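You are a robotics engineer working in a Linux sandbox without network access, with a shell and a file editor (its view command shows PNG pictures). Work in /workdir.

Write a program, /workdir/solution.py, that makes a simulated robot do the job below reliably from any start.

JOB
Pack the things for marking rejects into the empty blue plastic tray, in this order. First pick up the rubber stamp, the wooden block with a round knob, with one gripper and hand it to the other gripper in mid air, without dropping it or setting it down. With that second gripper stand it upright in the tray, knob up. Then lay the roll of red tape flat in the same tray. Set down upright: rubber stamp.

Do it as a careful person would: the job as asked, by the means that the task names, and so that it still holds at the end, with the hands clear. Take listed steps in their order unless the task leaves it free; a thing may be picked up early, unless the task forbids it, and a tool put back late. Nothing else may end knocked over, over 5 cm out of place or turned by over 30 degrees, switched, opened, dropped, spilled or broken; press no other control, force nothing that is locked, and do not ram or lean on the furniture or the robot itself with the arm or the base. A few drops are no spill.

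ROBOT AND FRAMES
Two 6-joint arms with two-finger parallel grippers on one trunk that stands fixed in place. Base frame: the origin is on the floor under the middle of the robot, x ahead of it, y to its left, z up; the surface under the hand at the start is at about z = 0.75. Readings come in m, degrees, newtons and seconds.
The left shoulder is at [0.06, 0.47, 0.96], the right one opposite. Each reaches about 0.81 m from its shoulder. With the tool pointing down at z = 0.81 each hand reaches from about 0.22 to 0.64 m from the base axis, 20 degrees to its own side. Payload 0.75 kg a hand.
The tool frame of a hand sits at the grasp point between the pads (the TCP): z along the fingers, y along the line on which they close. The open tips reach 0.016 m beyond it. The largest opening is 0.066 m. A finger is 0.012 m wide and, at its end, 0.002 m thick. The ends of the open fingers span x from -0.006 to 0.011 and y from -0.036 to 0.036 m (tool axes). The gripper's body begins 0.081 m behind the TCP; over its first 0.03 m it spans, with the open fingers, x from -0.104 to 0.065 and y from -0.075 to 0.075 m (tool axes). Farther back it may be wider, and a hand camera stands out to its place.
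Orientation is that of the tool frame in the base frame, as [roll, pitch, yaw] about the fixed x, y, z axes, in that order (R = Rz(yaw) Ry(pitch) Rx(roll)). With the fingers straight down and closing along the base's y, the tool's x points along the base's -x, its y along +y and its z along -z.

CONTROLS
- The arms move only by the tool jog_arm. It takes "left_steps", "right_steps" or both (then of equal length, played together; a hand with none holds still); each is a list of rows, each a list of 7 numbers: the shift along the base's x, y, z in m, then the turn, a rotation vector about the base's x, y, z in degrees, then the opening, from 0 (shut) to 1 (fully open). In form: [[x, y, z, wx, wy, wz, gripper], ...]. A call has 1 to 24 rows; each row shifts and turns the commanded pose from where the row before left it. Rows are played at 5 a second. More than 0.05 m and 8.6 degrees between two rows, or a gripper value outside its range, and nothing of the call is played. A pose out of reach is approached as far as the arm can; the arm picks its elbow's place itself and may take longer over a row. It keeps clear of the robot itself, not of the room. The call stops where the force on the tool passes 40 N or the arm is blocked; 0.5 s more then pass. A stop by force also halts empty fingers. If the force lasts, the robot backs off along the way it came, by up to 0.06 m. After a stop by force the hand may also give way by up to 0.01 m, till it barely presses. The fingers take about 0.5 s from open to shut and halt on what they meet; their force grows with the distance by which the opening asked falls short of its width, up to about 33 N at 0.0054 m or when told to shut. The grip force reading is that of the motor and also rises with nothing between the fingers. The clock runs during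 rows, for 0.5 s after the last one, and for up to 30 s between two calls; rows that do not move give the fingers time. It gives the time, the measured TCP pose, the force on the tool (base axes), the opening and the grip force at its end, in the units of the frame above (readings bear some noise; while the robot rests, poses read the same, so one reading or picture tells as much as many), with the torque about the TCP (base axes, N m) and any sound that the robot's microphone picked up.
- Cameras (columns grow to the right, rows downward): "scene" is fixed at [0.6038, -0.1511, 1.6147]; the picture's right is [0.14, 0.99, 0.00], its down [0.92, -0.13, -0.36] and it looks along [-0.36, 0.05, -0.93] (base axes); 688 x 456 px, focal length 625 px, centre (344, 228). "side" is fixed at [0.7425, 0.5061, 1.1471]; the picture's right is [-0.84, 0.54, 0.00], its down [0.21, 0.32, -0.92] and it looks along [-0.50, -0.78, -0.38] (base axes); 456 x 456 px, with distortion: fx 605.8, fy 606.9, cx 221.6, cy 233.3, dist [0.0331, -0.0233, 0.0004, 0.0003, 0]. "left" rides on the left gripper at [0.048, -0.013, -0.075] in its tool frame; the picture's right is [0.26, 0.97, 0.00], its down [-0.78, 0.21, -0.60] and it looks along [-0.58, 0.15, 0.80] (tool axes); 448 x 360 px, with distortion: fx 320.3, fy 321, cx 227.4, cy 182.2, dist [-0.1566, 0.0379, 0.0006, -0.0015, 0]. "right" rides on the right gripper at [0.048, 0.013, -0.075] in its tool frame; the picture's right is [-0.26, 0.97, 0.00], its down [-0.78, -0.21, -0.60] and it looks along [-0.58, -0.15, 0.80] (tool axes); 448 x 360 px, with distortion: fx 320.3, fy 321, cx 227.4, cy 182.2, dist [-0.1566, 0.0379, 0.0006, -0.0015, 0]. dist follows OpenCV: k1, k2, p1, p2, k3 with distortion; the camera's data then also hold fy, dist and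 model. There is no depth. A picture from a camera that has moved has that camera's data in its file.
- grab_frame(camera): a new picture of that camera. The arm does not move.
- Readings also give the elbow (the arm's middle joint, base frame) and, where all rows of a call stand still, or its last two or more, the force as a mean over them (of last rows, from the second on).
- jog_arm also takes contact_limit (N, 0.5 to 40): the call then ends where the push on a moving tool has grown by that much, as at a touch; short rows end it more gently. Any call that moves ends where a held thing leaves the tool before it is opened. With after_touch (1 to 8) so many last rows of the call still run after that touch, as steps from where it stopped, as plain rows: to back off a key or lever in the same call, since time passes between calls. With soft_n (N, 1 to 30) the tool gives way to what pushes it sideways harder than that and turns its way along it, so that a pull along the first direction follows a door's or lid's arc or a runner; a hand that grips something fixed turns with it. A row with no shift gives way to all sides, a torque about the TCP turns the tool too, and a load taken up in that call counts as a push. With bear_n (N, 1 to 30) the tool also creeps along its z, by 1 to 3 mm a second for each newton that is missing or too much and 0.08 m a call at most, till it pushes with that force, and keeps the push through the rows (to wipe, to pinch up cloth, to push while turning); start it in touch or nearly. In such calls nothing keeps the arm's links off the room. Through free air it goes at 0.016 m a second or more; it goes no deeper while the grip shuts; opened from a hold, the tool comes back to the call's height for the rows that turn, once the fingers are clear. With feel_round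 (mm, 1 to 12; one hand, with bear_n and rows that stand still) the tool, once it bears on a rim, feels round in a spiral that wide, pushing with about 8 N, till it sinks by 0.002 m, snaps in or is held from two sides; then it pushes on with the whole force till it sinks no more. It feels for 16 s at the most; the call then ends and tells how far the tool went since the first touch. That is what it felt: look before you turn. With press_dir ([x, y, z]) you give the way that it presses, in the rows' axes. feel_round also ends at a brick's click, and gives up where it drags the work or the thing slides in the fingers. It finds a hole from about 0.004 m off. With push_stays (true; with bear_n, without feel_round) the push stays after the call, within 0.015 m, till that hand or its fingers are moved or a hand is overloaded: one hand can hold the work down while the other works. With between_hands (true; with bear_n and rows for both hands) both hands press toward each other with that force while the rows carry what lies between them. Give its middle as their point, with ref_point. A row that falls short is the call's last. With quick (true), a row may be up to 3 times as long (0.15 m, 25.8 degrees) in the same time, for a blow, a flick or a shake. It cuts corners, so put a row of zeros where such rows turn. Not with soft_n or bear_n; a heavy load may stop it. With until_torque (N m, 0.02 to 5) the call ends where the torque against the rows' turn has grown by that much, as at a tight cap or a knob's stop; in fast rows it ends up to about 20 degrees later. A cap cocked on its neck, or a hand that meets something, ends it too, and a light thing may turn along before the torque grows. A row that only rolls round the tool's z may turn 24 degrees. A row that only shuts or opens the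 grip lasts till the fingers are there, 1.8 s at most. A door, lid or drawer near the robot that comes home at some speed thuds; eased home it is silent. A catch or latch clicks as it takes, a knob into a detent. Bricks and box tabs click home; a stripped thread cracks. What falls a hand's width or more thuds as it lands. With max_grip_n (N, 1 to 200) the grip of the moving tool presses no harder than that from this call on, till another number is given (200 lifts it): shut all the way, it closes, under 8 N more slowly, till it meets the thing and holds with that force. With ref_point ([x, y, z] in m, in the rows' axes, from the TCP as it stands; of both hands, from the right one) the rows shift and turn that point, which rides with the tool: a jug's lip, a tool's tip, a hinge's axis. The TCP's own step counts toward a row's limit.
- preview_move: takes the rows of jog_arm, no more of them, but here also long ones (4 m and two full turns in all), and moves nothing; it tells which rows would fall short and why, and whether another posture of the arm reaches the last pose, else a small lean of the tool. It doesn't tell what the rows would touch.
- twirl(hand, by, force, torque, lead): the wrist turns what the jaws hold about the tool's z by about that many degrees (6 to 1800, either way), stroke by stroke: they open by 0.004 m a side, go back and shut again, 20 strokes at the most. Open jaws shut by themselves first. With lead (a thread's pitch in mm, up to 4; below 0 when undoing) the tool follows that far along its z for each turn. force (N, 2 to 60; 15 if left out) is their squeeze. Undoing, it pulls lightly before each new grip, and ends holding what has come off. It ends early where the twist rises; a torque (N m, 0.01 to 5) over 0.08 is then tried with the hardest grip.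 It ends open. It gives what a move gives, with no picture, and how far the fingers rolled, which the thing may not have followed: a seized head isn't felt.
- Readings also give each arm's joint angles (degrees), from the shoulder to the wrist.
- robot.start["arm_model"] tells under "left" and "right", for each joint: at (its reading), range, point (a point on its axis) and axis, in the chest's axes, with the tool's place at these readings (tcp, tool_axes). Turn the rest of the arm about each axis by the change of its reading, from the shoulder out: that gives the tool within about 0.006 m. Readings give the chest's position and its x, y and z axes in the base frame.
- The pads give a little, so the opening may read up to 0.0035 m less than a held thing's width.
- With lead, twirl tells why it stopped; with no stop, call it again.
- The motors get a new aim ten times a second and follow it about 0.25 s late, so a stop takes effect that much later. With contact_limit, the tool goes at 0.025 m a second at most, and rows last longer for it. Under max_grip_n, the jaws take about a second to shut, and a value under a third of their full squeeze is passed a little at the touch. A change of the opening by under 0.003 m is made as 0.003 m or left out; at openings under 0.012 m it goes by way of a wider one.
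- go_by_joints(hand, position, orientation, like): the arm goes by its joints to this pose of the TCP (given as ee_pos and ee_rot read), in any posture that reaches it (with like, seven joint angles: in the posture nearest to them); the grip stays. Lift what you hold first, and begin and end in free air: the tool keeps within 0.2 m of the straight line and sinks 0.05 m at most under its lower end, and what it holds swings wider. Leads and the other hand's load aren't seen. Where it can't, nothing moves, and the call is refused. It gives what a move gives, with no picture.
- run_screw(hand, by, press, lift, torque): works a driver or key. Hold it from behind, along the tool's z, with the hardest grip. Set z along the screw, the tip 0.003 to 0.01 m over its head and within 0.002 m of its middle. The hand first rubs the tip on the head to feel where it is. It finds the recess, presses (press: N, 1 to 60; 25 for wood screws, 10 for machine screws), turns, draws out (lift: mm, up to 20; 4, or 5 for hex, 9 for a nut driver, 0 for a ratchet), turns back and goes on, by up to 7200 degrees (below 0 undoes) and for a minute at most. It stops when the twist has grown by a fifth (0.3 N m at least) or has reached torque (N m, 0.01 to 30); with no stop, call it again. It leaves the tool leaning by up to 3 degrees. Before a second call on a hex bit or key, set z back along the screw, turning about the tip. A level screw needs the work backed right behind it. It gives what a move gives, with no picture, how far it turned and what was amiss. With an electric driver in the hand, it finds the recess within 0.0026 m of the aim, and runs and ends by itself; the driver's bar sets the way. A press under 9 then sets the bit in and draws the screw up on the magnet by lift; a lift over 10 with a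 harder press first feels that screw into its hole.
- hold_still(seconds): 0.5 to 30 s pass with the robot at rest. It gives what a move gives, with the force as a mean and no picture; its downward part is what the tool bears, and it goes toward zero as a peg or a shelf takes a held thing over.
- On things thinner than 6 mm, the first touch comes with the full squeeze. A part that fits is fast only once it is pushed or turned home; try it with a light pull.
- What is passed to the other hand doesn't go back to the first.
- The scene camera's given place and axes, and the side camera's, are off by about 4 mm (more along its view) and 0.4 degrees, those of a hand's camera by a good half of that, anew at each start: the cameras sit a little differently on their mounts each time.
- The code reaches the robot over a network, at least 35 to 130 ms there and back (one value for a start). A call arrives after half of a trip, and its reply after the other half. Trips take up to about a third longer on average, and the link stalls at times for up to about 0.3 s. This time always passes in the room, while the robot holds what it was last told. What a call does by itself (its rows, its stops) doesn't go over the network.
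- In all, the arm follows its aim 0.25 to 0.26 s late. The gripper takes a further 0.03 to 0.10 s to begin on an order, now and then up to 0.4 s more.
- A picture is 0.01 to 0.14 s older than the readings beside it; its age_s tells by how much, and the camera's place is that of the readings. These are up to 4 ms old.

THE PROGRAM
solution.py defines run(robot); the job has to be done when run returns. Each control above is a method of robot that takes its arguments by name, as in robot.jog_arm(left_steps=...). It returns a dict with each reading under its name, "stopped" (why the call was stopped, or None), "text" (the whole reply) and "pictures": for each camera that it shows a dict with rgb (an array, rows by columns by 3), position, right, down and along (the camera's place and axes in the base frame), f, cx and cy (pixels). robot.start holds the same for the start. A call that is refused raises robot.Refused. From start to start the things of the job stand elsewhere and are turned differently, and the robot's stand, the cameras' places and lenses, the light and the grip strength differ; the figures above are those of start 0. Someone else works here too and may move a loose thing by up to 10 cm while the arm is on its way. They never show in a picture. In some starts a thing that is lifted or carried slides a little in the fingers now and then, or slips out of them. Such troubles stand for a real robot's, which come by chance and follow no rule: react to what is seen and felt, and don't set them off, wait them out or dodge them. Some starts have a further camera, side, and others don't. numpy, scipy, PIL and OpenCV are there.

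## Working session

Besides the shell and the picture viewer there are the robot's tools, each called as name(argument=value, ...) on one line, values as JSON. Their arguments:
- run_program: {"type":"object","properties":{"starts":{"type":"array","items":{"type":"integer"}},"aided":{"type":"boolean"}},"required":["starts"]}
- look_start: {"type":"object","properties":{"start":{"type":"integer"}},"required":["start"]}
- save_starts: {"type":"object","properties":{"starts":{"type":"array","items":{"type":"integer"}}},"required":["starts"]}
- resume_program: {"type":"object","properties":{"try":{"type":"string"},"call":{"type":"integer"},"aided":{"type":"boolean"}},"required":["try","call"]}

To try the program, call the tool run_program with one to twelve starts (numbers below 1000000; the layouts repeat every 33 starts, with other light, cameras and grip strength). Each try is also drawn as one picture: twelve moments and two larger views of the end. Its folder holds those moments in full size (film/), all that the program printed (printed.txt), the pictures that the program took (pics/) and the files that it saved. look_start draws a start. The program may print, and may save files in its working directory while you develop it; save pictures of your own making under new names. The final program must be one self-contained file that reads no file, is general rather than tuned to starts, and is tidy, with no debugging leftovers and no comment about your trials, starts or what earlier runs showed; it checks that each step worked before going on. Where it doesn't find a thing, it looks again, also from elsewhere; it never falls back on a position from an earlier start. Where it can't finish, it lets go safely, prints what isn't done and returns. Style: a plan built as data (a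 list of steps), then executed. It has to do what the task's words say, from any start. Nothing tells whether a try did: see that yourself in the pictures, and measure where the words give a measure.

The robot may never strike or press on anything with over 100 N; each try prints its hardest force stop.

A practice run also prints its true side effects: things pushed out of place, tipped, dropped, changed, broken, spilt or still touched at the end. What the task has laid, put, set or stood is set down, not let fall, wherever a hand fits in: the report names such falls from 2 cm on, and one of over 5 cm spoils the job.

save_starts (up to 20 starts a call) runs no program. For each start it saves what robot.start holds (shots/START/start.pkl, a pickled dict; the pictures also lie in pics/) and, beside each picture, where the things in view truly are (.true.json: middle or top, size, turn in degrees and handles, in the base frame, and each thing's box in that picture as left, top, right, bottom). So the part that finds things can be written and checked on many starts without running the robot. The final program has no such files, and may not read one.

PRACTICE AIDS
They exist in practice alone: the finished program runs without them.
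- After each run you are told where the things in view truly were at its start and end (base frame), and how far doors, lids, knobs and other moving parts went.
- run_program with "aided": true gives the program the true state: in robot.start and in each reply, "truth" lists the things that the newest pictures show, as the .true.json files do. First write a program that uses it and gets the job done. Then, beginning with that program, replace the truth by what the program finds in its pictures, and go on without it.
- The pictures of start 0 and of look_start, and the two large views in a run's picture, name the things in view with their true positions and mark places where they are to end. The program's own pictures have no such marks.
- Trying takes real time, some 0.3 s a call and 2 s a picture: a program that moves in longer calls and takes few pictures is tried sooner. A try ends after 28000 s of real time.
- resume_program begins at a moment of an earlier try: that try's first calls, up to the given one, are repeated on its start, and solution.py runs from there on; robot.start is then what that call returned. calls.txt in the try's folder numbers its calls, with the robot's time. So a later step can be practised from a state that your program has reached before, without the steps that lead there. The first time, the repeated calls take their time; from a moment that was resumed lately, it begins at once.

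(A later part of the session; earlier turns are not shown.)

```bash
cd /workdir; cat src/d_body.py src/e_grasps.py
```

```text
# ---------------------------------------------------------------- the robot's body and reach

FULL_OPENING = 66 * MM


def skin(parts, spacing):
    """Points spread over the faces of convex parts."""
    points = []
    for part in parts:
        for a, b, c in part[ConvexHull(part).simplices]:
            count = int(max(map(np.linalg.norm, (a - b, b - c, c - a))) / spacing) + 2
            s, t = np.meshgrid(*[np.linspace(0, 1, count)] * 2)
            keep = s + t <= 1.001
            points.append(a + np.outer(s[keep], b - a) + np.outer(t[keep], c - a))
    points = np.vstack(points)
    return points[np.unique(np.round(points / spacing), axis=0, return_index=True)[1]]


class Solid:
    """Convex parts that can tell how far points are from them."""

    def __init__(self, parts, spacing):
        self.corners = np.vstack(parts)
        self.points = skin(parts, spacing)
        faces = [np.unique(ConvexHull(part).equations.round(5), axis=0) for part in parts]
        self.faces = np.vstack(faces)
        self.firsts = np.cumsum([0] + [len(planes) for planes in faces[:-1]])

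    def clearance(self, where, points):
        if not len(points):
            return 1.0
        heights = apply(inverse(where), points) @ self.faces[:, :3].T + self.faces[:, 3]
        return np.maximum.reduceat(heights, self.firsts, axis=1).min()

    def height(self, where):
        return apply(where, self.corners)[:, 2].min() - BENCH_Z


def finger(side, opening):
    """One finger, as sections (z, x from, x to, y from, y to) in mm in the tool frame."""
    sections = [(16, -3, 8, 0, 2), (0, -8, 11, 0, 7), (-40, -25, 20, 2, 22), (-60, -32, 30, 4, 24),
                (-81, -24, 24, 4, 24)]
    return np.array([(x * MM, side * (y * MM + opening / 2), z * MM) for z, x0, x1, y0, y1 in sections
                     for x, y in product((x0, x1), (y0, y1))])


HOUSING_PARTS = [
    box((-28, 28), (-75, 75), (-115, -81)),
    box((-32, 32), (-35, 35), (-225, -115)),
    box((28, 65), (-23, 23), (-95, -72)),
    box((-104, -28), (-23, 23), (-135, -92)),
]
HOUSING = Solid(HOUSING_PARTS, 12 * MM)


@lru_cache(maxsize=None)
def gripper(opening):
    return Solid(HOUSING_PARTS + [finger(-1, opening), finger(1, opening)], 7 * MM)


@lru_cache(maxsize=None)
def solid(thing):
    """The room that a thing takes up, whichever of its ends points forward."""
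    if thing is TRAY:
        walls = [box((-100, 100), (y - 1.5, y + 1.5), (0, 30)) for y in (-68.5, 68.5)]
        return Solid(walls + [box((x - 1.5, x + 1.5), (-70, 70), (0, 30)) for x in (-98.5, 98.5)], 7 * MM)
    turned = [part * (-1, -1, 1) for part in thing.parts]
    return Solid(thing.parts + turned, (12 if thing is BOTTLE else 7) * MM)


def shortfall(value, least, ample):
    """Cost of a margin: nothing when it is ample, 1 at the least that will do, steep below that."""
    lack = max(0.0, (ample - value) / (ample - least))
    return lack ** 2 + (10 * lack if lack > 1 else 0)


class ArmModel:
    """Where an arm's elbow and wrist are for a tool pose, and how near its limits it is then."""

    def __init__(self, model, chest):
        points = np.asarray(model["point"], float) + chest
        self.shoulder, elbow, wrist = points[[1, 3, 5]]
        self.upper = np.linalg.norm(elbow - self.shoulder)
        self.fore = np.linalg.norm(wrist - elbow)
        self.hand = np.linalg.norm(np.asarray(model["tcp"]) + chest - wrist)
        self.most_pitch = angle_between(elbow - self.shoulder, UP) + model["range"][1][1] - model["at"][1]

    def joints(self, tool):
        wrist = backed(tool, self.hand)[:3, 3]
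        span = wrist - self.shoulder
        length = np.linalg.norm(span)
        hinge = np.cross(UP, span) / np.linalg.norm(span[:2])
        cosine = (self.upper ** 2 + length ** 2 - self.fore ** 2) / (2 * self.upper * length)
        cosine = min(cosine, 1.0)
        raised = cosine * span + np.sqrt(1 - cosine ** 2) * np.cross(span, hinge)
        return self.shoulder + self.upper * raised / length, wrist, hinge

    def pitch(self, tool):
        """The upper arm's angle from the vertical."""
        elbow, _, hinge = self.joints(tool)
        return np.degrees(np.arctan2(np.cross(hinge, UP) @ (elbow - self.shoulder), elbow[2] - self.shoulder[2]))

    def spare_reach(self, tool):
        return self.upper + self.fore - np.linalg.norm(backed(tool, self.hand)[:3, 3] - self.shoulder)

    def strain(self, tool):
        """Cost of a pose for being near full stretch, a straight wrist or a joint's end."""
        elbow, wrist, hinge = self.joints(tool)
        bend_axis = np.cross(wrist - elbow, tool[:3, 2])
        bend = angle_between(wrist - elbow, tool[:3, 2])
        return (shortfall(self.spare_reach(tool), 15 * MM, 70 * MM)
                + shortfall(self.most_pitch - angle_between(elbow - self.shoulder, UP), 3, 10)
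                + shortfall(bend, 10, 25) + shortfall(126 - bend, 5, 15)
                + shortfall(175 - angle_between(hinge, bend_axis), 30, 60)
                + shortfall(175 - angle_between(bend_axis, tool[:3, 1]), 15, 40))

    def clearance(self, tool, opening, points):
        """Distance of the gripper and the forearm from the points."""
        if not len(points):
            return 1.0
        elbow, wrist, _ = self.joints(tool)
        share = np.clip((points - elbow) @ (wrist - elbow) / self.fore ** 2, 0, 1)
        forearm = np.linalg.norm(points - elbow - np.outer(share, wrist - elbow), axis=1).min() - 40 * MM
        return min(forearm, gripper(opening).clearance(tool, points))


# ---------------------------------------------------------------- choosing grasps and places

TRAY_FLOOR = 2 * MM
TRAY_INSIDE = MM * np.array([97.0, 67.0])
TAPE_RADIUS = 31 * MM
TAPE_WALL = 23.5 * MM
BLOCK_OPENING = 56 * MM
RELEASE = {STAMP: 44 * MM, TAPE: 34 * MM}
HOLDING = {STAMP: (22 * MM, 34 * MM), TAPE: (10 * MM, 21 * MM)}
TILTS = {STAMP: range(-24, 25, 8), TAPE: range(-32, 17, 8)}
NO_POINTS = np.zeros((0, 3))
HALF_TURN = pose(axes=turn(UP * 180))
TOO_COSTLY = 60


def knob_grasp(heading, lean):
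    """The tool on the knob, in the stamp's frame."""
    return backed(pointing(KNOB, heading, lean), 1 * MM)


def block_grasp(lean=40):
    """The tool astride the block's forward end, leaning away from the knob."""
    return pointing(MM * np.array([28, 0, 19]), 180, lean)


def wall_grasp(heading, lean, side):
    """The tool on the roll's wall, with one finger in the hole and the other outside."""
    tool = pointing((0, 0, 0), 0, lean)
    fingertip = apply(tool, MM * np.array([2.5, 0, 16]))
    aim = np.array([0.1 * MM * lean, side * TAPE_WALL, 7 * MM])
    return pose(axes=turn(UP * heading)) @ shifted(tool, aim - fingertip)


def cheapest(options):
    """The (cost, choice) pair of least cost."""
    return min(options, key=lambda option: option[0], default=(np.inf, None))


def best_few(options, count):
    return sorted(options, key=lambda option: option[0])[:count]


def hands_apart(giver, taker):
    """Clearance between the two grippers while the taker closes in and the giver lets go."""
    stages = [(31 * MM, backed(taker, 15 * MM), BLOCK_OPENING), (31 * MM, taker, BLOCK_OPENING),
              (31 * MM, taker, 30 * MM), (RELEASE[STAMP], taker, 30 * MM)]
    return min(gripper(opening).clearance(tool, apply(giver, gripper(giver_opening).points))
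               for giver_opening, tool, opening in stages)


def choose_block_end(giver):
    """The giver's pose on the stamp, seen from the block's end that leaves the taker most room."""
    return cheapest((shortfall(hands_apart(turned, block_grasp()), 3 * MM, 14 * MM), turned)
                    for turned in (giver, HALF_TURN @ giver))


@lru_cache(maxsize=None)
def handover_cost(heading, lean):
    return choose_block_end(knob_grasp(heading, lean))[0]


def hand_cost(arm, tool, opening, tall, low):
    """Cost of a tool pose: the arm's strain and its nearness to tall things and to low ones."""
    return (arm.strain(tool) + shortfall(arm.clearance(tool, opening, tall), 10 * MM, 40 * MM)
            + shortfall(gripper(opening).clearance(tool, low), 3 * MM, 15 * MM)
            + shortfall(HOUSING.height(tool), CLUTTER_HEIGHT, CLUTTER_HEIGHT + 20 * MM))


def approach_opening(thing, where):
    return FULL_OPENING if thing is STAMP and upright(where) else RELEASE[thing]


def knob_grasps(stamp):
    """Grasps on the knob, each with a cost for how well it suits a handover."""
    if upright(stamp):
        for heading, lean in product(range(0, 360, 10), (45, 50, 55, 60)):
            off_length = abs((heading + 90) % 180 - 90)
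            yield (handover_cost(off_length, lean) + 0.3 * (off_length / 90) ** 2 + 0.006 * abs(lean - 55),
                   knob_grasp(heading, lean))
        return
    for heading, lean, roll in product(range(0, 360, 15), range(50, 131, 10), (pose(), HALF_TURN)):
        grasp = knob_grasp(heading, lean) @ roll
        for back in (3, 6, 9):
            if gripper(RELEASE[STAMP]).height(stamp @ backed(grasp, back * MM)) > 2.5 * MM:
                yield choose_block_end(grasp)[0] + (back / 9) ** 2, backed(grasp, back * MM)
                break


def choose_knob_grasp(arm, stamp, tall, low, onward):
    """The grasp on the knob that suits the pick and, by the onward cost, what follows it."""
    opening = approach_opening(STAMP, stamp)
    options = [(cost + hand_cost(arm, stamp @ grasp, opening, tall, low)
                + 0.5 * hand_cost(arm, backed(stamp @ grasp, 70 * MM), FULL_OPENING, tall, low), grasp)
               for cost, grasp in knob_grasps(stamp) if arm.strain(stamp @ grasp) < TOO_COSTLY]
    return cheapest((cost + onward(grasp), grasp)
                    for cost, grasp in best_few(options, 1 if upright(stamp) else 10))


def choose_meeting(giver, taker, grasp, bench, tall):
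    """The pose over the bench at which the stamp, in this grasp of the giver, is offered."""
    def tools(stamp):
        return (giver, stamp @ grasp), (taker, stamp @ block_grasp())

    def strain(stamp):
        return (sum(arm.strain(tool) for arm, tool in tools(stamp))
                + 0.5 * shortfall(taker.spare_reach(stamp @ block_grasp()), 45 * MM, 100 * MM)
                + 1.5 * np.log1p((angle_between(stamp[:3, 2], UP) / 40) ** 2)
                + shortfall(inland(bench.outline, stamp[:3, 3]), 20 * MM, 100 * MM))

    def crowding(stamp):
        return sum(0.5 * arm.strain(backed(tool, 60 * MM))
                   + shortfall(HOUSING.height(tool), 60 * MM, 90 * MM)
                   + sum(shortfall(arm.clearance(backed(tool, back), BLOCK_OPENING, tall), 30 * MM, 70 * MM)
                         for back in (0, 60 * MM))
                   for arm, tool in tools(stamp))

    def best_of(height, turns):
        stamps = [pose((x, y, BENCH_Z + height), axes)
                  for x, y, axes in product(np.arange(0.36, 0.5, 0.04), np.arange(-0.16, 0, 0.04), turns)]
        return cheapest((cost + crowding(stamp), stamp)
                        for cost, stamp in best_few(((strain(stamp), stamp) for stamp in stamps), 150))

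    cost, stamp = best_of(75 * MM, [turn((0, tilt, 0)) @ turn(UP * yaw)
                                    for yaw, tilt in product(range(40, 141, 10), (0, -12, -24))])
    if cost < 3:
        return cost, stamp
    return cheapest([(cost, stamp), best_of(120 * MM, [turn(UP * yaw) @ turn((roll, 0, 0)) for yaw, roll in
                                                      product(range(40, 141, 20), range(-120, 121, 20))])])


def wall_margins(tray, points):
    return (TRAY_INSIDE - np.abs(apply(inverse(tray), points)[:, :2])).min(1)


def level_distances(spots, points):
    """For each spot, how far the nearest of the points is, seen from above."""
    if not len(points):
        return np.ones(len(spots))
    return np.linalg.norm(spots[:, None, :2] - points[None, :, :2], axis=2).min(1)


def footprint(thing, where):
    points = solid(thing).points
    return apply(where, points[points[:, 2] < 4 * MM])


def rights_itself(thing, where):
    """Whether the thing, let go at this tilt, is sure to settle on its foot."""
    overhang = thing.middle[2] * np.abs(where[2, :2]) / where[2, 2]
    return np.all(overhang < 0.6 * thing.points.max(0)[:2])


def place_options(arm, thing, grasp, tray, taken, tall):
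    """For each free spot in the tray, the best pose for the thing there, with its cost."""
    walls = apply(tray, solid(TRAY).points)
    toward = heading_of(tray[:3, 3] - arm.shoulder) - heading_of(grasp[:3, 1]) + 90
    stances = []
    for tilt in TILTS[thing]:
        stance = pose(axes=turn(tilt * grasp[:3, 1]))
        lowest = min(0, apply(stance, thing.parts[0])[:, 2].min())
        if rights_itself(thing, stance):
            stances.append((3 * (tilt / min(TILTS[thing])) ** 2, shifted(stance, -lowest * UP)))

    def crowding(tool):
        return (shortfall(gripper(RELEASE[thing]).clearance(tool, walls), 2 * MM, 15 * MM)
                + shortfall(arm.clearance(tool, RELEASE[thing], tall), 8 * MM, 35 * MM))

    options = []
    for x, y in product(range(-60, 61, 12), range(-30, 31, 12)):
        ways = []
        for swing in range(-45, 46, 15):
            level = pose(apply(tray, (x * MM, y * MM, TRAY_FLOOR)), turn(UP * (toward + swing)))
            foot = footprint(thing, level)
            margin = min(wall_margins(tray, foot).min(), level_distances(foot, taken).min())
            if margin > 4 * MM:
                cost = shortfall(margin, 6 * MM, 26 * MM) + 0.1 * (swing / 45) ** 2
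                ways += [(cost + tilted + arm.strain(level @ stance @ grasp), level @ stance)
                         for tilted, stance in stances]
        if ways:
            options.append(cheapest((cost + crowding(where @ grasp), where)
                                    for cost, where in best_few(ways, 5)))
    return options


def leave_room_for_tape(arm, options, tray, taken, tall):
    """The stamp's options, each with the added cost of then laying the tape beside it."""
    layings = best_few(((cost, tape, tape @ grasp)
                        for grasp in (wall_grasp(0, 25, side) for side in (-1, 1))
                        for cost, tape in place_options(arm, TAPE, grasp, tray, taken, tall)), 80)

    def laying_cost(stamp):
        points = apply(stamp, solid(STAMP).points)
        gaps = level_distances(np.array([tape[:3, 3] for _, tape, _ in layings]), points) - TAPE_RADIUS
        return min((cost + shortfall(free, 6 * MM, 24 * MM)
                    + shortfall(gripper(RELEASE[TAPE]).clearance(tool, points), 8 * MM, 35 * MM)
                    for (cost, _, tool), free in zip(layings, gaps) if free > 4 * MM), default=20)

    return [(cost + laying_cost(stamp), stamp) for cost, stamp in options] if layings else options


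def choose_wall_grasp(arm, tape, tall, low, onward):
    """The most upright grasp on the roll that suits the pick and, by the onward cost, what follows it."""
    opening, outward = RELEASE[TAPE], heading_of(tape[:3, 3] - arm.shoulder)
    options = []
    for lean, side in product((10, 17, 24, 31), (-1, 1)):
        placing = onward(wall_grasp(0, lean, side))
        for swing in range(-120, 121, 15):
            grasp = wall_grasp(outward + swing - heading_of(tape[:3, 0]), lean, side)
            if arm.strain(tape @ grasp) < TOO_COSTLY:
                cost = (hand_cost(arm, tape @ grasp, opening, tall, low)
                        + 0.5 * hand_cost(arm, backed(tape @ grasp, 80 * MM), opening, tall, low))
                options.append((cost + placing + (lean / 28) ** 4 + 0.2 * (swing / 90) ** 2, grasp))
    return cheapest(options)


def choose_free_spot(arm, thing, grasp, bench, taken, tall):
    """A pose for the thing on a bare part of the bench."""
    spots = [spot for spot, room in zip(bench.spots, level_distances(bench.spots, taken))
             if min(room, inland(bench.outline, spot)) > 45 * MM]
    ways = [flat(*spot[:2], heading_of(spot - arm.shoulder) - heading_of(grasp[:3, 1]) + 90 + swing)
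            for spot in spots[::3] for swing in (-30, 0, 30)]
    return cheapest((hand_cost(arm, where @ grasp, RELEASE[thing], tall, taken), where)
                    for _, where in best_few(((arm.strain(where @ grasp), where) for where in ways), 60))
```

```bash
cd /workdir; cat src/f_hand.py src/g_job.py
```

```text
# ---------------------------------------------------------------- moving a hand

class Setback(Exception):
    """A step did not work."""


def expect(condition, complaint):
    if not condition:
        raise Setback(complaint)


def grab(robot, camera):
    return View(robot.grab_frame(camera=camera)["pictures"][camera])


class Hand:
    """One arm with its gripper, and the thing in it with its pose in the tool frame."""

    def __init__(self, robot, side, readings):
        self.robot, self.side, self.readings = robot, side, readings
        self.arm = ArmModel(readings["arm_model"][side], np.asarray(readings["chest position"]))
        self.asked_opening = FULL_OPENING
        self.sinking = True
        self.load = None
        self.held = pose()

    @property
    def tool(self):
        angles = self.readings[self.side + "_ee_rot"]
        return pose(self.readings[self.side + "_ee_pos"],
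                    Rotation.from_euler("xyz", angles, degrees=True).as_matrix())

    @property
    def opening(self):
        return self.readings[self.side + "_opening"]

    @property
    def grasp(self):
        return inverse(self.held)

    def feel_load(self):
        """Forget the load if the fingers have closed past it."""
        if self.load and self.opening < 0.6 * HOLDING[self.load][0]:
            self.load = None

    def play(self, steps):
        """Play steps of shift and turn. Near full stretch, friction alone can stop them early."""
        grip = min(1.0, self.asked_opening / FULL_OPENING)
        rows = [[float(value) for value in (*step, grip)] for step in steps]
        load, pitch = self.load, self.arm.pitch(self.tool)
        for first in range(0, len(rows), 24):
            self.readings.update(self.robot.jog_arm(**{self.side + "_steps": rows[first:first + 24]}))
            self.feel_load()
            expect(self.load is load, f"the {self.side} hand has lost its load")
            if reason := self.readings["stopped"]:
                expect(self.arm.spare_reach(self.tool) < 50 * MM, f"the {self.side} arm was {reason}")
                break
        if abs(self.arm.pitch(self.tool) - pitch) > 0.2:
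            self.sinking = self.arm.pitch(self.tool) > pitch

    def jog(self, goal, speed):
        """One straight, eased move from the pose that is read to the goal."""
        way = np.append(goal[:3, 3] - self.tool[:3, 3], turn_between(self.tool, goal))
        count = int(max(np.linalg.norm(way[:3]) / (0.2 * speed), np.linalg.norm(way[3:]) / 6)) + 1
        shares = np.array([0.35, 0.7] + [1] * (count - 2) + [0.7, 0.35] if count > 2 else [1] * count)
        self.play(np.outer(shares / shares.sum(), way))

    def take_up_slack(self):
        """Raise the command at the shoulder till the arm, which friction holds back, follows."""
        height, shoulder = self.tool[2, 3], self.arm.shoulder
        for share in (1.2, 0.5, 0.5, 0.5, 0.5, 0.5, 0.5):
            hinge = self.arm.joints(self.tool)[2]
            self.jog(pose(shoulder, turn(-share * hinge)) @ shifted(self.tool, -shoulder), 0.1)
            if self.tool[2, 3] > height + 1.5 * MM:
                break
        self.sinking = False

    def move(self, goal, speed, tolerance=12 * MM):
        """Go to the goal, and make up for the soft joints till the readings are within tolerance."""
        if self.sinking and self.arm.pitch(goal) < self.arm.pitch(self.tool) - 0.5:
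            self.take_up_slack()
        misses = []
        for _ in range(6):
            self.jog(goal, speed)
            misses.append(gap(self.tool, goal))
            if misses[-1] < tolerance and twist(self.tool, goal) < 3:
                return
            if len(misses) > 2 and misses[-3] - misses[-1] < 1 * MM:
                break
        expect(gap(self.tool, goal) < tolerance + 6 * MM and twist(self.tool, goal) < 5,
               f"the {self.side} arm fell short of its goal")

    def lower(self, lowest):
        """Sink in short steps, at most to this height; whether something bears the hand up."""
        heights = [self.tool[2, 3]]
        while heights[-1] > lowest:
            self.play([(0, 0, -1.5 * MM, 0, 0, 0)] * 2)
            heights.append(self.tool[2, 3])
            under_way = heights[0] - heights[-1] > 5 * MM
            patience = 3 if under_way else 10
            if len(heights) > patience and heights[-1 - patience] - heights[-1] < 2.5 * MM:
                self.play([(0, 0, 2.5 * MM, 0, 0, 0)] * 2)
                return True
        return False

    def grip(self, opening):
        if opening > 0:
            self.load = None
        if opening != self.asked_opening:
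            self.asked_opening = opening
            self.play(np.zeros((3, 6)))

    def look(self):
        """The hand camera's view. The arm creeps on after a move, so its pose is read anew first."""
        self.play(np.zeros((1, 6)))
        return grab(self.robot, self.side)

    def wait(self, seconds):
        self.readings.update(self.robot.hold_still(seconds=seconds))
        self.feel_load()


# ---------------------------------------------------------------- the job

PARKED = {"left": pointing((0.30, 0.27, 1.05), -40, 15), "right": pointing((0.28, -0.33, 1.07), 30, 10)}
HUB = {"left": np.array([0.36, 0.10, 1.0]), "right": np.array([0.33, -0.17, 1.0])}
LOOKOUTS = {"left": [pointing((0.36, 0.08, 1.02), heading, 5) for heading in (-10, -55)],
            "right": [pointing((0.35, -0.20, 1.03), heading, 5) for heading in (0, 45, -35)]}
FREE, LADEN, NEAR = 0.13, 0.09, 0.05
FIRST_DOUBT = (20 * MM,) * 3 + (4,) * 3
LATER_DOUBT = (4 * MM,) * 3 + (1.5,) * 3
HELD_DOUBT = (4 * MM,) * 3 + (5,) * 3
DRIFT_DOUBT = (30 * MM, 30 * MM, 3 * MM, 2, 2, 2)
CLEAR_VIEW = {STAMP: (0.45, 0.68, 0.3), TAPE: (0.55, 0.45, 0.3), TRAY: (0.5, 0.5, 0.4),
              BOTTLE: (0.33, 0.35, 0.2)}
CLOSE_VIEW = {STAMP: (0.3, 0.3), TAPE: (0.4, 0.33)}
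SPINS = yaws(180, 20)[1:]
SWIVELS = [pose(axes=turn((0, angle, 0))) for angle in (-40, -25, -12, 12, 25, 40)]
STAGES = (52 * MM, 25 * MM, 0, 0)
HOVER = 75 * MM


class Job:
    """What is known of the bench and of the work done, and the actions that the plan is made of."""

    def __init__(self, robot):
        self.robot = robot
        readings = dict(robot.start)
        self.hands = self.left, self.right = [Hand(robot, side, readings) for side in ("left", "right")]
        self.places = {}
        self.bench = None
        self.marks = NO_POINTS
        self.surveyed = False
        self.handed_over = False
        self.packed = set()

    # ---- looking

    def points(self, *things):
        return np.vstack([NO_POINTS] + [apply(self.places[thing], solid(thing).points)
                                        for thing in things if thing in self.places])

    def views_of_bench(self, scene, thing):
        """The scene's picture, then ever more from elsewhere. The side camera is too low for small things."""
        yield scene
        if thing is BOTTLE and "side" in self.robot.start["pictures"]:
            yield grab(self.robot, "side")
        for hand in (self.right, self.left):
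            for lookout in [] if hand.load else LOOKOUTS[hand.side]:
                self.travel(hand, lookout)
                yield hand.look()
            self.park(hand)

    def find(self, scene, thing):
        """Look for a thing on the bench till a picture shows it clearly; whether one did."""
        last = self.places.get(thing)
        sightings = (search_bench(view, thing, last) for view in self.views_of_bench(scene, thing))
        found = next((found for found in sightings if found.beats(*CLEAR_VIEW[thing])), None)
        if found:
            self.places[thing] = found.pose
        self.park(*self.hands)
        return found is not None

    def watch(self, *things):
        """Make sure that the things, as far as the arms leave them in sight, have not been moved."""
        scene = grab(self.robot, "scene")
        for thing in things:
            found = search_bench(scene, thing, self.places[thing])
            if found.beats(*CLEAR_VIEW[thing]):
                expect(displacement(thing, self.places[thing], found.pose) < 18 * MM,
                       f"the {thing.name} is not where it was")

    def check_load(self, hand, allowance=np.inf):
        """See how the load sits in the hand, and that it has not shifted by more than the allowance."""
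        thing, held, view = hand.load, hand.held, hand.look()
        rivals = ([hand.tool @ swivel @ held for swivel in SWIVELS]
                  + [hand.tool @ held @ spin for spin in SPINS])
        found = sight(view, thing, hand.tool @ held, 10 * MM, HELD_DOUBT, rivals)
        expect(found.beats(*CLOSE_VIEW[thing]), f"the {thing.name} is not seen in the {hand.side} hand")
        hand.held = inverse(hand.tool) @ found.pose
        expect(displacement(thing, held, hand.held) < allowance,
               f"the {thing.name} has shifted in the {hand.side} hand")

    def measure_drift(self, hand):
        """How far the scene camera sees the load from where the arm's readings put it."""
        thing, hover = hand.load, hand.tool
        for lean in range(0, 50, 12):
            shown = shifted(hover @ pose(axes=turn((0, -lean, 0))), lean * 0.4 * MM * UP)
            if lean:
                expect(hand.arm.clearance(shown, RELEASE[thing], self.points(BOTTLE, STAMP)) > 15 * MM,
                       f"there is no room to show the {thing.name} to the scene camera")
                hand.move(shown, LADEN)
            read = hand.tool @ hand.held
            found = sight(grab(self.robot, "scene"), thing, read, 40 * MM, DRIFT_DOUBT, on_level=True)
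            if found.beats(0.5, 0.5, 0.25):
                return (apply(found.pose, thing.middle) - apply(read, thing.middle)) * (1, 1, 0)
        raise Setback(f"the scene camera does not see the {thing.name} in the {hand.side} hand")

    def in_tray(self, thing):
        """Whether the thing was last seen standing on its foot within the tray's walls."""
        where = self.places[thing]
        return upright(where) and wall_margins(self.places[TRAY], footprint(thing, where)).min() > -4 * MM

    # ---- moving

    def travel(self, hand, goal):
        """Go to the goal by the route that keeps farthest from things and from the arm's limits."""
        start, obstacles = hand.tool, self.points(*self.places)

        def hazard(tool):
            room = hand.arm.clearance(tool, FULL_OPENING, obstacles)
            if hand.load:
                room = min(room, solid(hand.load).clearance(tool @ hand.held, obstacles))
            return shortfall(room, 10 * MM, 50 * MM) + 0.3 * hand.arm.strain(tool)

        def leg(a, b):
            length = gap(a, b) + 2 * MM * twist(a, b)
            shares = np.linspace(0, 1, int(length / 0.04) + 3)
            return length * (0.2 + np.mean([hazard(between(a, b, share)) for share in shares]))

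        halfway = between(start, goal, 0.5)
        middles = (halfway[:3, 3], halfway[:3, 3] + 0.06 * UP, HUB[hand.side])
        stages = [[shifted(start, 0.06 * UP), backed(start, 0.06)],
                  [pose(middle, turn(righting * np.cross(halfway[:3, 2], -UP)) @ halfway[:3, :3])
                   for middle in middles for righting in (0, 20, 40)]
                  + [pointing(middle, heading_of(middle - hand.arm.shoulder), lean)
                     for middle in middles for lean in (25, 45)],
                  [shifted(goal, 0.06 * UP), backed(goal, 0.06)], [goal]]
        routes = [(0.0, [start])]
        for stage in stages:
            routes += [cheapest((cost + leg(route[-1], via) + 0.005, route + [via]) for cost, route in routes)
                       for via in stage]
        for waypoint in routes[-1][1][1:]:
            hand.move(waypoint, LADEN if hand.load else FREE, 15 * MM)

    def park(self, *hands):
        for hand in hands:
            if gap(hand.tool, PARKED[hand.side]) > 30 * MM:
                self.travel(hand, PARKED[hand.side])

    def take(self, hand, thing, where, grasp, opening):
        """Step toward a grasp on a thing, sighting it anew before each stage, and shut the fingers on it."""
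        reach, doubt, spins = 50 * MM, FIRST_DOUBT, SPINS
        for distance in STAGES:
            found = sight(hand.look(), thing, where, reach, doubt, [where @ spin for spin in spins])
            expect(found.beats(*CLOSE_VIEW[thing]) and gap(found.pose, where) < reach + 3 * MM
                   and twist(found.pose, where) < 30, f"the {thing.name} is not where it was")
            where, reach, doubt, spins = found.pose, 10 * MM, LATER_DOUBT, []
            goal = backed(where @ grasp, distance)
            if gap(hand.tool, goal) > 2.5 * MM:
                hand.move(goal, NEAR, 2.5 * MM)
            hand.grip(opening)
        held = inverse(hand.tool) @ where
        hand.grip(0)
        least, most = HOLDING[thing]
        expect(least < hand.opening < most, f"the {hand.side} hand missed the {thing.name}")
        hand.load, hand.held = thing, held

    def set_down(self, hand, where):
        """Lower the load to this pose, till what lies under it bears it."""
        thing, tool = hand.load, where @ hand.grasp
        hand.move(shifted(tool, 42 * MM * UP), NEAR, 3 * MM)
        hand.move(shifted(tool, 22 * MM * UP), NEAR, 7 * MM)
        touched = hand.lower(tool[2, 3] - 30 * MM)
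        print("touch", touched, (hand.tool - tool)[:3, 3].round(4) * 1000)  # DEV
        expect(touched and hand.tool[2, 3] < tool[2, 3] + 15 * MM,
               f"the {thing.name} did not come down at the right height")

    def release(self, hand, away):
        """Open the fingers just clear of the load, draw the hand away in this direction and park it."""
        hand.grip(RELEASE[hand.load])
        for distance in (20 * MM, 50 * MM):
            hand.move(shifted(hand.tool, distance * away), NEAR, 6 * MM)
        self.park(hand)

    # ---- the actions

    def survey(self):
        """With the arms out of the way, find what is not in a hand, and see what is in the tray."""
        self.park(*self.hands)
        scene = grab(self.robot, "scene")
        self.find(scene, BOTTLE)
        for thing in (TRAY, STAMP, TAPE):
            if thing not in (self.left.load, self.right.load):
                expect(self.find(scene, thing), f"the {thing.name} is nowhere to be seen")
        self.marks = floor_marks(scene, self.places[TRAY])
        self.bench = Bench(scene, self.places)
        self.packed = {thing for thing in self.packed if self.in_tray(thing)}
        self.surveyed = True

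    def choose_grasp(self, hand, thing):
        """The cost of the best grasp on a thing, counting what the hand has to do with it next."""
        others = [other for other in (STAMP, TAPE) if other is not thing]
        where, tray, tall = self.places[thing], self.places[TRAY], self.points(BOTTLE, *others)
        taken = np.vstack([self.marks, self.points(*others)])
        low = np.vstack([self.bench.clutter, self.points(TRAY, *others)])

        def packing(grasp):
            return cheapest(place_options(hand.arm, thing, grasp, tray, taken, tall))[0]

        def handing(grasp):
            return choose_meeting(hand.arm, self.left.arm, choose_block_end(grasp)[1], self.bench, tall)[0]

        if thing is TAPE:
            return choose_wall_grasp(hand.arm, where, tall, low, packing)
        onward = handing if hand is self.right else packing
        return choose_knob_grasp(hand.arm, where, self.points(BOTTLE), low, onward)

    def pick(self, hand, thing):
        where = self.places[thing]
        cost, grasp = self.choose_grasp(hand, thing)
        print("cost", round(cost, 1))  # DEV
        expect(cost < TOO_COSTLY, f"the {thing.name} is out of the {hand.side} hand's reach")
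        hand.grip(FULL_OPENING)
        self.travel(hand, backed(where @ grasp, 90 * MM))
        self.watch(thing)
        self.take(hand, thing, where, grasp, approach_opening(thing, where))
        del self.places[thing]
        hand.move(shifted(hand.tool, 65 * MM * UP), NEAR)
        self.check_load(hand)

    def hand_over(self, giver, taker):
        """Offer the stamp in mid air by its knob, and shut the other hand on its block."""
        self.check_load(giver)
        _, grasp = choose_block_end(giver.grasp)
        giver.held = inverse(grasp)
        cost, meeting = choose_meeting(giver.arm, taker.arm, grasp, self.bench, self.points(BOTTLE))
        print("cost", round(cost, 1))  # DEV
        expect(cost < TOO_COSTLY, "there is no place for the hands to meet")
        self.travel(giver, meeting @ grasp)
        self.check_load(giver, 12 * MM)
        stamp = giver.tool @ giver.held
        taker.grip(BLOCK_OPENING)
        self.travel(taker, backed(stamp @ block_grasp(), 90 * MM))
        self.take(taker, STAMP, stamp, block_grasp(), BLOCK_OPENING)
        self.handed_over = True
        self.release(giver, -giver.tool[:3, 2])

    def pack(self, hand, thing):
        """Set the hand's load down in the tray."""
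        self.watch(TRAY, *self.packed)
        self.check_load(hand)
        tray, tall = self.places[TRAY], self.points(BOTTLE, STAMP)
        taken = np.vstack([self.marks, self.points(STAMP, TAPE)])
        options = place_options(hand.arm, thing, hand.grasp, tray, taken, tall)
        if TAPE not in self.packed | {thing}:
            options = leave_room_for_tape(self.right.arm, options, tray, taken, tall)
        cost, where = cheapest(options)
        print("cost", round(cost, 1))  # DEV
        expect(cost < TOO_COSTLY, f"the {hand.side} hand reaches no free place in the tray")
        self.travel(hand, shifted(where @ hand.grasp, HOVER * UP))
        self.check_load(hand, 10 * MM)
        drift = self.measure_drift(hand)
        hand.move(shifted(where @ hand.grasp, HOVER * UP - drift), LADEN, 6 * MM)
        self.watch(TRAY, *self.packed)
        self.check_load(hand, 10 * MM)
        self.set_down(hand, shifted(where, -drift))
        self.watch(TRAY)
        self.places[thing] = where
        self.packed.add(thing)
        self.release(hand, UP)
        self.survey()
        print("spot", ((inverse(tray) @ where)[:2, 3] * 1000).round(), "miss", ((self.places[thing] - where)[:2, 3] * 1000).round(), "drift", (drift * 1000).round())  # DEV
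        expect(thing in self.packed, f"the {thing.name} has not come to rest in the tray")

    def withdraw(self):
        """Draw both hands away from whatever they were at, the empty ones first."""
        self.surveyed = False
        for hand in self.hands:
            hand.wait(0.5)
        for hand in self.hands:
            if not hand.load and gap(hand.tool, PARKED[hand.side]) > 30 * MM:
                hand.grip(max(hand.asked_opening, hand.opening + 12 * MM))
                hand.move(backed(hand.tool, 60 * MM), NEAR)
                self.park(hand)
        for hand in self.hands:
            if hand.load and hand.tool[2, 3] < BENCH_Z + HOVER:
                hand.move(shifted(hand.tool, HOVER * UP), NEAR)

    def let_go(self):
        """Put whatever is still held on a bare part of the bench, and clear the hands."""
        for hand in self.hands:
            if hand.load:
                taken = np.vstack([self.bench.clutter, self.points(*self.places)])
                _, where = choose_free_spot(hand.arm, hand.load, hand.grasp, self.bench, taken,
                                            self.points(BOTTLE))
                expect(where is not None, "there is no free place on the bench")
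                self.travel(hand, shifted(where @ hand.grasp, HOVER * UP))
                self.set_down(hand, where)
                self.places[hand.load] = where
                self.release(hand, UP)
        self.park(*self.hands)


# ---------------------------------------------------------------- the plan

MOST_SETBACKS = 5


@dataclass(eq=False)
class Step:
    """An action, and a test of whether what it is for holds at present."""
    title: str
    action: object
    arguments: tuple
    done: object
    setbacks: int = 0


def make_plan(job):
    left, right = job.hands
    return [
        Step("find the things on the bench", job.survey, (), lambda: job.surveyed),
        Step("pick up the stamp with the right hand", job.pick, (right, STAMP),
             lambda: right.load is STAMP or job.handed_over),
        Step("hand the stamp to the left hand", job.hand_over, (right, left), lambda: job.handed_over),
        Step("have the stamp in the left hand", job.pick, (left, STAMP),
             lambda: left.load is STAMP or STAMP in job.packed),
        Step("stand the stamp in the tray", job.pack, (left, STAMP), lambda: STAMP in job.packed),
        Step("pick up the tape", job.pick, (right, TAPE), lambda: right.load is TAPE or TAPE in job.packed),
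        Step("lay the tape in the tray", job.pack, (right, TAPE), lambda: TAPE in job.packed),
    ]


def attempt(robot, action, *arguments):
    """Whether the action ran through."""
    try:
        action(*arguments)
    except (Setback, robot.Refused) as setback:
        print(f"  setback: {setback}")
        return False
    return True


def run(robot):
    """Always do the first step of the plan that does not hold yet, so that lost work is done again."""
    job = Job(robot)
    plan = make_plan(job)
    while left_to_do := [step for step in plan if not step.done()]:
        step = left_to_do[0]
        if step.setbacks == MOST_SETBACKS:
            attempt(robot, job.let_go)
            print("Not done: " + "; ".join(step.title for step in left_to_do))
            return
        print(step.title)
        if not attempt(robot, step.action, *step.arguments):
            step.setbacks += 1
            attempt(robot, job.withdraw)
    print("Done: the stamp stands in the tray and the tape lies beside it.")
```

```bash
cd /workdir; cp -r src src_v5; awk 'length>104 {print FILENAME": "FNR": "length": "$0}' src/*.py; cat dev/ed.py; cat dev/tail.py
```

```text
src/b_things.py: 53: 107:     return np.maximum(within(sat, -1, 0.2, 0.08) * within(val, -1, 0.62, 0.1), within(val, -1, 0.11, 0.04))
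src/c_vision.py: 219: 106:     """The best fit near the guesses, on the mat if one is given. Each place and tilt gets a few tries."""
src/c_vision.py: 224: 106:         if found.colour < 0.2 or (mat is not None and inland(mat, apply(where, thing.middle)) < -15 * MM):
src/c_vision.py: 226: 108:         alike = [other for other in tried if gap(other, where) < 80 * MM and abs(other - where)[2, 2] < 0.2]
src/c_vision.py: 227: 109:         if len(alike) < 8 and all(gap(other, where) > 20 * MM or twist(other, where) > 1 for other in alike):
src/c_vision.py: 241: 110:     near, other = (best_fit(view, thing, guesses, reach, doubt, on_level) for guesses in ([expected], rivals))
src/c_vision.py: 287: 109:         grid = np.array(list(product(np.arange(0.2, 0.75, 0.012), np.arange(-0.45, 0.25, 0.012), [BENCH_Z])))
src/c_vision.py: 296: 106:     inside, _, sat, val = (view.sample(image, view.project(points)) for image in (view.inside, *view.hsv))
src/d_body.py: 66: 106:         return Solid(walls + [box((x - 1.5, x + 1.5), (-70, 70), (0, 30)) for x in (-98.5, 98.5)], 7 * MM)
src/d_body.py: 86: 106:         self.most_pitch = angle_between(elbow - self.shoulder, UP) + model["range"][1][1] - model["at"][1]
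src/d_body.py: 101: 113:         return np.degrees(np.arctan2(np.cross(hinge, UP) @ (elbow - self.shoulder), elbow[2] - self.shoulder[2]))
src/d_body.py: 123: 105:         forearm = np.linalg.norm(points - elbow - np.outer(share, wrist - elbow), axis=1).min() - 40 * MM
src/e_grasps.py: 78: 107:             yield (handover_cost(off_length, lean) + 0.3 * (off_length / 90) ** 2 + 0.006 * abs(lean - 55),
src/e_grasps.py: 113: 108:                    + sum(shortfall(arm.clearance(backed(tool, back), BLOCK_OPENING, tall), 30 * MM, 70 * MM)
src/e_grasps.py: 119: 106:                   for x, y, axes in product(np.arange(0.36, 0.5, 0.04), np.arange(-0.16, 0, 0.04), turns)]
src/e_grasps.py: 127: 107:     return cheapest([(cost, stamp), best_of(120 * MM, [turn(UP * yaw) @ turn((roll, 0, 0)) for yaw, roll in
src/e_grasps.py: 128: 107:                                                       product(range(40, 141, 20), range(-120, 121, 20))])])
src/e_grasps.py: 202: 106:     """The most upright grasp on the roll that suits the pick and, by the onward cost, what follows it."""
src/e_grasps.py: 223: 105:                     for _, where in best_few(((arm.strain(where @ grasp), where) for where in ways), 60))
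src/g_job.py: 42: 110:         """The scene's picture, then ever more from elsewhere. The side camera is too low for small things."""
src/g_job.py: 100: 106:         return upright(where) and wall_margins(self.places[TRAY], footprint(thing, where)).min() > -4 * MM
src/g_job.py: 129: 110:             routes += [cheapest((cost + leg(route[-1], via) + 0.005, route + [via]) for cost, route in routes)
src/g_job.py: 140: 109:         """Step toward a grasp on a thing, sighting it anew before each stage, and shut the fingers on it."""
src/g_job.py: 200: 107:             return choose_meeting(hand.arm, self.left.arm, choose_block_end(grasp)[1], self.bench, tall)[0]
src/g_job.py: 261: 172:         print("spot", ((inverse(tray) @ where)[:2, 3] * 1000).round(), "miss", ((self.places[thing] - where)[:2, 3] * 1000).round(), "drift", (drift * 1000).round())  # DEV
src/g_job.py: 318: 108:         Step("pick up the tape", job.pick, (right, TAPE), lambda: right.load is TAPE or TAPE in job.packed),
def sub(f,a,b):
    s=open('/workdir/src/'+f).read(); assert s.count(a)==1,(f,a,s.count(a)); open('/workdir/src/'+f,'w').write(s.replace(a,b))
def cut(f,a,z,b):
    s=open('/workdir/src/'+f).read(); assert s.count(a)==1,(f,a); i=s.index(a); j=s.index(z,i); open('/workdir/src/'+f,'w').write(s[:i]+b+s[j:])


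# ---- dev instrumentation
import pickle as _pk, traceback as _tb, sys as _sys, time as _tm, builtins as _bi
_LOG=[]; _SIGHTS=[]; _OUT=open('trace.txt','w')
def _t(*a): _bi.print(*a,file=_OUT,flush=True)
def print(*a):
    _t('>>',*a)
    if str(a[0]).startswith(('  set','Not','Done')): _bi.print('#%d'%len(_LOG),*a)
class _Proxy:
    def __init__(s,r): s._r=r; s.start=r.start; s.Refused=r.Refused; s.n=0
    def __getattr__(s,name):
        f=getattr(s._r,name)
        def g(**k):
            r=f(**k); s.n+=1; _LOG.append((name,k,{a:b for a,b in r.items()}))
            if name=='jog_arm':
                h='left' if 'left_steps' in k else 'right'; rows=np.array(k[h+'_steps'])
                extra=[l for l in r['text'].split('\n') if l.split(':')[0].strip() not in _KEYS and 'mean force' not in l and 'joints allow' not in l and 'stops so far' not in l and l.strip()]
                _t('   #%d %s n%d d%s w%s g%.2f -> %s F%s op%.1f %s'%(s.n,h[0],len(rows),np.round(rows[:,:3].sum(0)*1e3).astype(int),np.round(rows[:,3:6].sum(0)).astype(int),rows[-1,6],np.round(np.array(r[h+'_ee_pos'])*1e3,1),np.round(r[h+'_ft_force']).astype(int),r[h+'_opening']*1e3,r['stopped'] or ''), *extra)
                if extra: _bi.print('#%d'%s.n,*[e[:150] for e in extra])
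            return r
        return g
_KEYS={'clock','chest position','chest axes'}|{h+'_'+k for h in ('left','right') for k in ('ee_pos','ee_rot','ft_force','torque','opening','grip_force','joint angles','elbow','mean force')}
_sight=sight; _search=search_bench
def _seen(view,thing,g,f,kind,a,k):
    tr=[t for t in _LOG[-1][2].get('truth',[]) if t['name'].split()[-1]==thing.name.split()[-1]] if _LOG else []
    _t('  SEE %d %s %s %s @%s d%s w%s c%.2f e%.2f s%.2f'%(len(_SIGHTS),kind,_LOG[view.call][1].get('camera'),thing.name,np.round(f.pose[:3,3]*1e3).astype(int),np.round((f.pose[:3,3]-g[:3,3])*1e3,1),np.round(turn_between(g,f.pose),1),f.colour,f.edges,f.shown),*[(t['centre'],t.get('yaw'),t.get('tilt'),t.get('foot_top_z')) for t in tr])
    _SIGHTS.append(dict(call=getattr(view,'call',None),thing=thing.name,pose=f.pose,kind=kind,expected=g,args=a,kw=k,q=(f.colour,f.edges,f.shown)))
    return f
def sight(view,thing,expected,*a,**k):
    return _seen(view,thing,expected,_sight(view,thing,expected,*a,**k),'sight',a,k)
def search_bench(view,thing,last=None):
    f=_search(view,thing,last)
    return _seen(view,thing,pose(f.pose[:3,3]) if last is None else last,f,'search',(last,),{})
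_View=View
class View(_View):
    def __init__(s,p):
        super().__init__(p); s.call=len(_LOG)-1
_run=run
def run(robot):
    t0=_tm.time()
    try: _run(_Proxy(robot))
    except Exception: _tb.print_exc(file=_sys.stdout)
    finally:
        _pk.dump((_LOG,_SIGHTS,dict(robot.start)),open('log.pkl','wb'))
```

```bash
cd /workdir/dev; time timeout 550 python t_fake.py '[0,7]' 2>&1 | tail -60
```

```text
 0 0.8 0.2 0.4 0.7 0.5 | strain 0(ftto) lreach 43(ftto) tray 13(ltti) bottle 36(puts) hands 7(htst) stamp 30(stsi) tape 69(ltti) rreach 48(ltti) rows 426 27s
 7 0.7 0.1 0.4 0.6 0.5 | strain 0(ftto) lreach 36(ftto) tray 13(ltti) bottle 31(puts) hands 7(htst) stamp 29(stsi) tape 69(ltti) rreach 48(ltti) rows 393 22s
real	0m50.545s
user	1m1.135s
sys	0m0.135s
```

```bash
cd /workdir; awk 'length>100 && length<=104 {print FILENAME": "FNR": "length": "$0}' src/*.py; python -c "import black" 2>&1; python -c "import pyflakes" 2>&1; python -c "import pycodestyle" 2>&1
```

```text
src/b_things.py: 31: 104:     return (within(hue, 21, 48 + 14 * glare(val), 6) * within(sat, 0.24 - 0.08 * glare(val), 0.72, 0.08)
src/c_vision.py: 33: 101:         maps = cv2.initUndistortRectifyMap(lens, np.asarray(picture.get("dist", np.zeros(5)), float),
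src/c_vision.py: 127: 103:     around = cv2.dilate(body, cv2.getStructuringElement(cv2.MORPH_ELLIPSE, (2 * band + 1,) * 2)) - body
src/c_vision.py: 158: 101:         points.append(loop[side] + sides[side] * (1 - (ends[side] - along) / lengths[side])[:, None])
src/c_vision.py: 184: 103:     weight = np.clip(merit[rows, best] / 0.08, 0, 1) * (0.4 + 0.6 * mean(known, (3, 4, 5))[rows, best])
src/c_vision.py: 213: 102:         edges = np.sum((np.abs(misfit) < 1 + scale / 2) & (weight > 0.2) & shows) / (shows.sum() + 10)
src/c_vision.py: 252: 104:     return cv2.convexHull(np.float32(points[:, :2])) if len(points) else np.zeros((3, 1, 2), np.float32)
src/c_vision.py: 278: 102:     """The bench's top as a picture shows it: its outline, places on it and the clutter among them."""
src/d_body.py: 43: 102:     return np.array([(x * MM, side * (y * MM + opening / 2), z * MM) for z, x0, x1, y0, y1 in sections
src/d_body.py: 104: 102:         return self.upper + self.fore - np.linalg.norm(backed(tool, self.hand)[:3, 3] - self.shoulder)
src/e_grasps.py: 93: 103:                 + 0.5 * hand_cost(arm, backed(stamp @ grasp, 70 * MM), FULL_OPENING, tall, low), grasp)
src/e_grasps.py: 121: 103:                         for cost, stamp in best_few(((strain(stamp), stamp) for stamp in stamps), 150))
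src/e_grasps.py: 193: 103:         gaps = level_distances(np.array([tape[:3, 3] for _, tape, _ in layings]), points) - TAPE_RADIUS
src/f_hand.py: 52: 102:             self.readings.update(self.robot.jog_arm(**{self.side + "_steps": rows[first:first + 24]}))
src/f_hand.py: 56: 102:                 expect(self.arm.spare_reach(self.tool) < 50 * MM, f"the {self.side} arm was {reason}")
src/f_hand.py: 65: 102:         shares = np.array([0.35, 0.7] + [1] * (count - 2) + [0.7, 0.35] if count > 2 else [1] * count)
src/f_hand.py: 79: 101:         """Go to the goal, and make up for the soft joints till the readings are within tolerance."""
src/f_hand.py: 114: 101:         """The hand camera's view. The arm creeps on after a move, so its pose is read anew first."""
src/g_job.py: 3: 104: PARKED = {"left": pointing((0.30, 0.27, 1.05), -40, 15), "right": pointing((0.28, -0.33, 1.07), 30, 10)}
src/g_job.py: 27: 104:         self.hands = self.left, self.right = [Hand(robot, side, readings) for side in ("left", "right")]
src/g_job.py: 63: 101:         """Make sure that the things, as far as the arms leave them in sight, have not been moved."""
src/g_job.py: 72: 104:         """See how the load sits in the hand, and that it has not shifted by more than the allowance."""
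src/g_job.py: 77: 104:         expect(found.beats(*CLOSE_VIEW[thing]), f"the {thing.name} is not seen in the {hand.side} hand")
src/g_job.py: 88: 103:                 expect(hand.arm.clearance(shown, RELEASE[thing], self.points(BOTTLE, STAMP)) > 15 * MM,
src/g_job.py: 92: 102:             found = sight(grab(self.robot, "scene"), thing, read, 40 * MM, DRIFT_DOUBT, on_level=True)
src/g_job.py: 168: 104:         """Open the fingers just clear of the load, draw the hand away in this direction and park it."""
src/g_job.py: 314: 103:         Step("hand the stamp to the left hand", job.hand_over, (right, left), lambda: job.handed_over),
src/g_job.py: 334: 103:     """Always do the first step of the plan that does not hold yet, so that lost work is done again."""
Traceback (most recent call last):
  File "<string>", line 1, in <module>
    import black
ModuleNotFoundError: No module named 'black'
Traceback (most recent call last):
  File "<string>", line 1, in <module>
    import pyflakes
ModuleNotFoundError: No module named 'pyflakes'
Traceback (most recent call last):
  File "<string>", line 1, in <module>
    import pycodestyle
ModuleNotFoundError: No module named 'pycodestyle'
```

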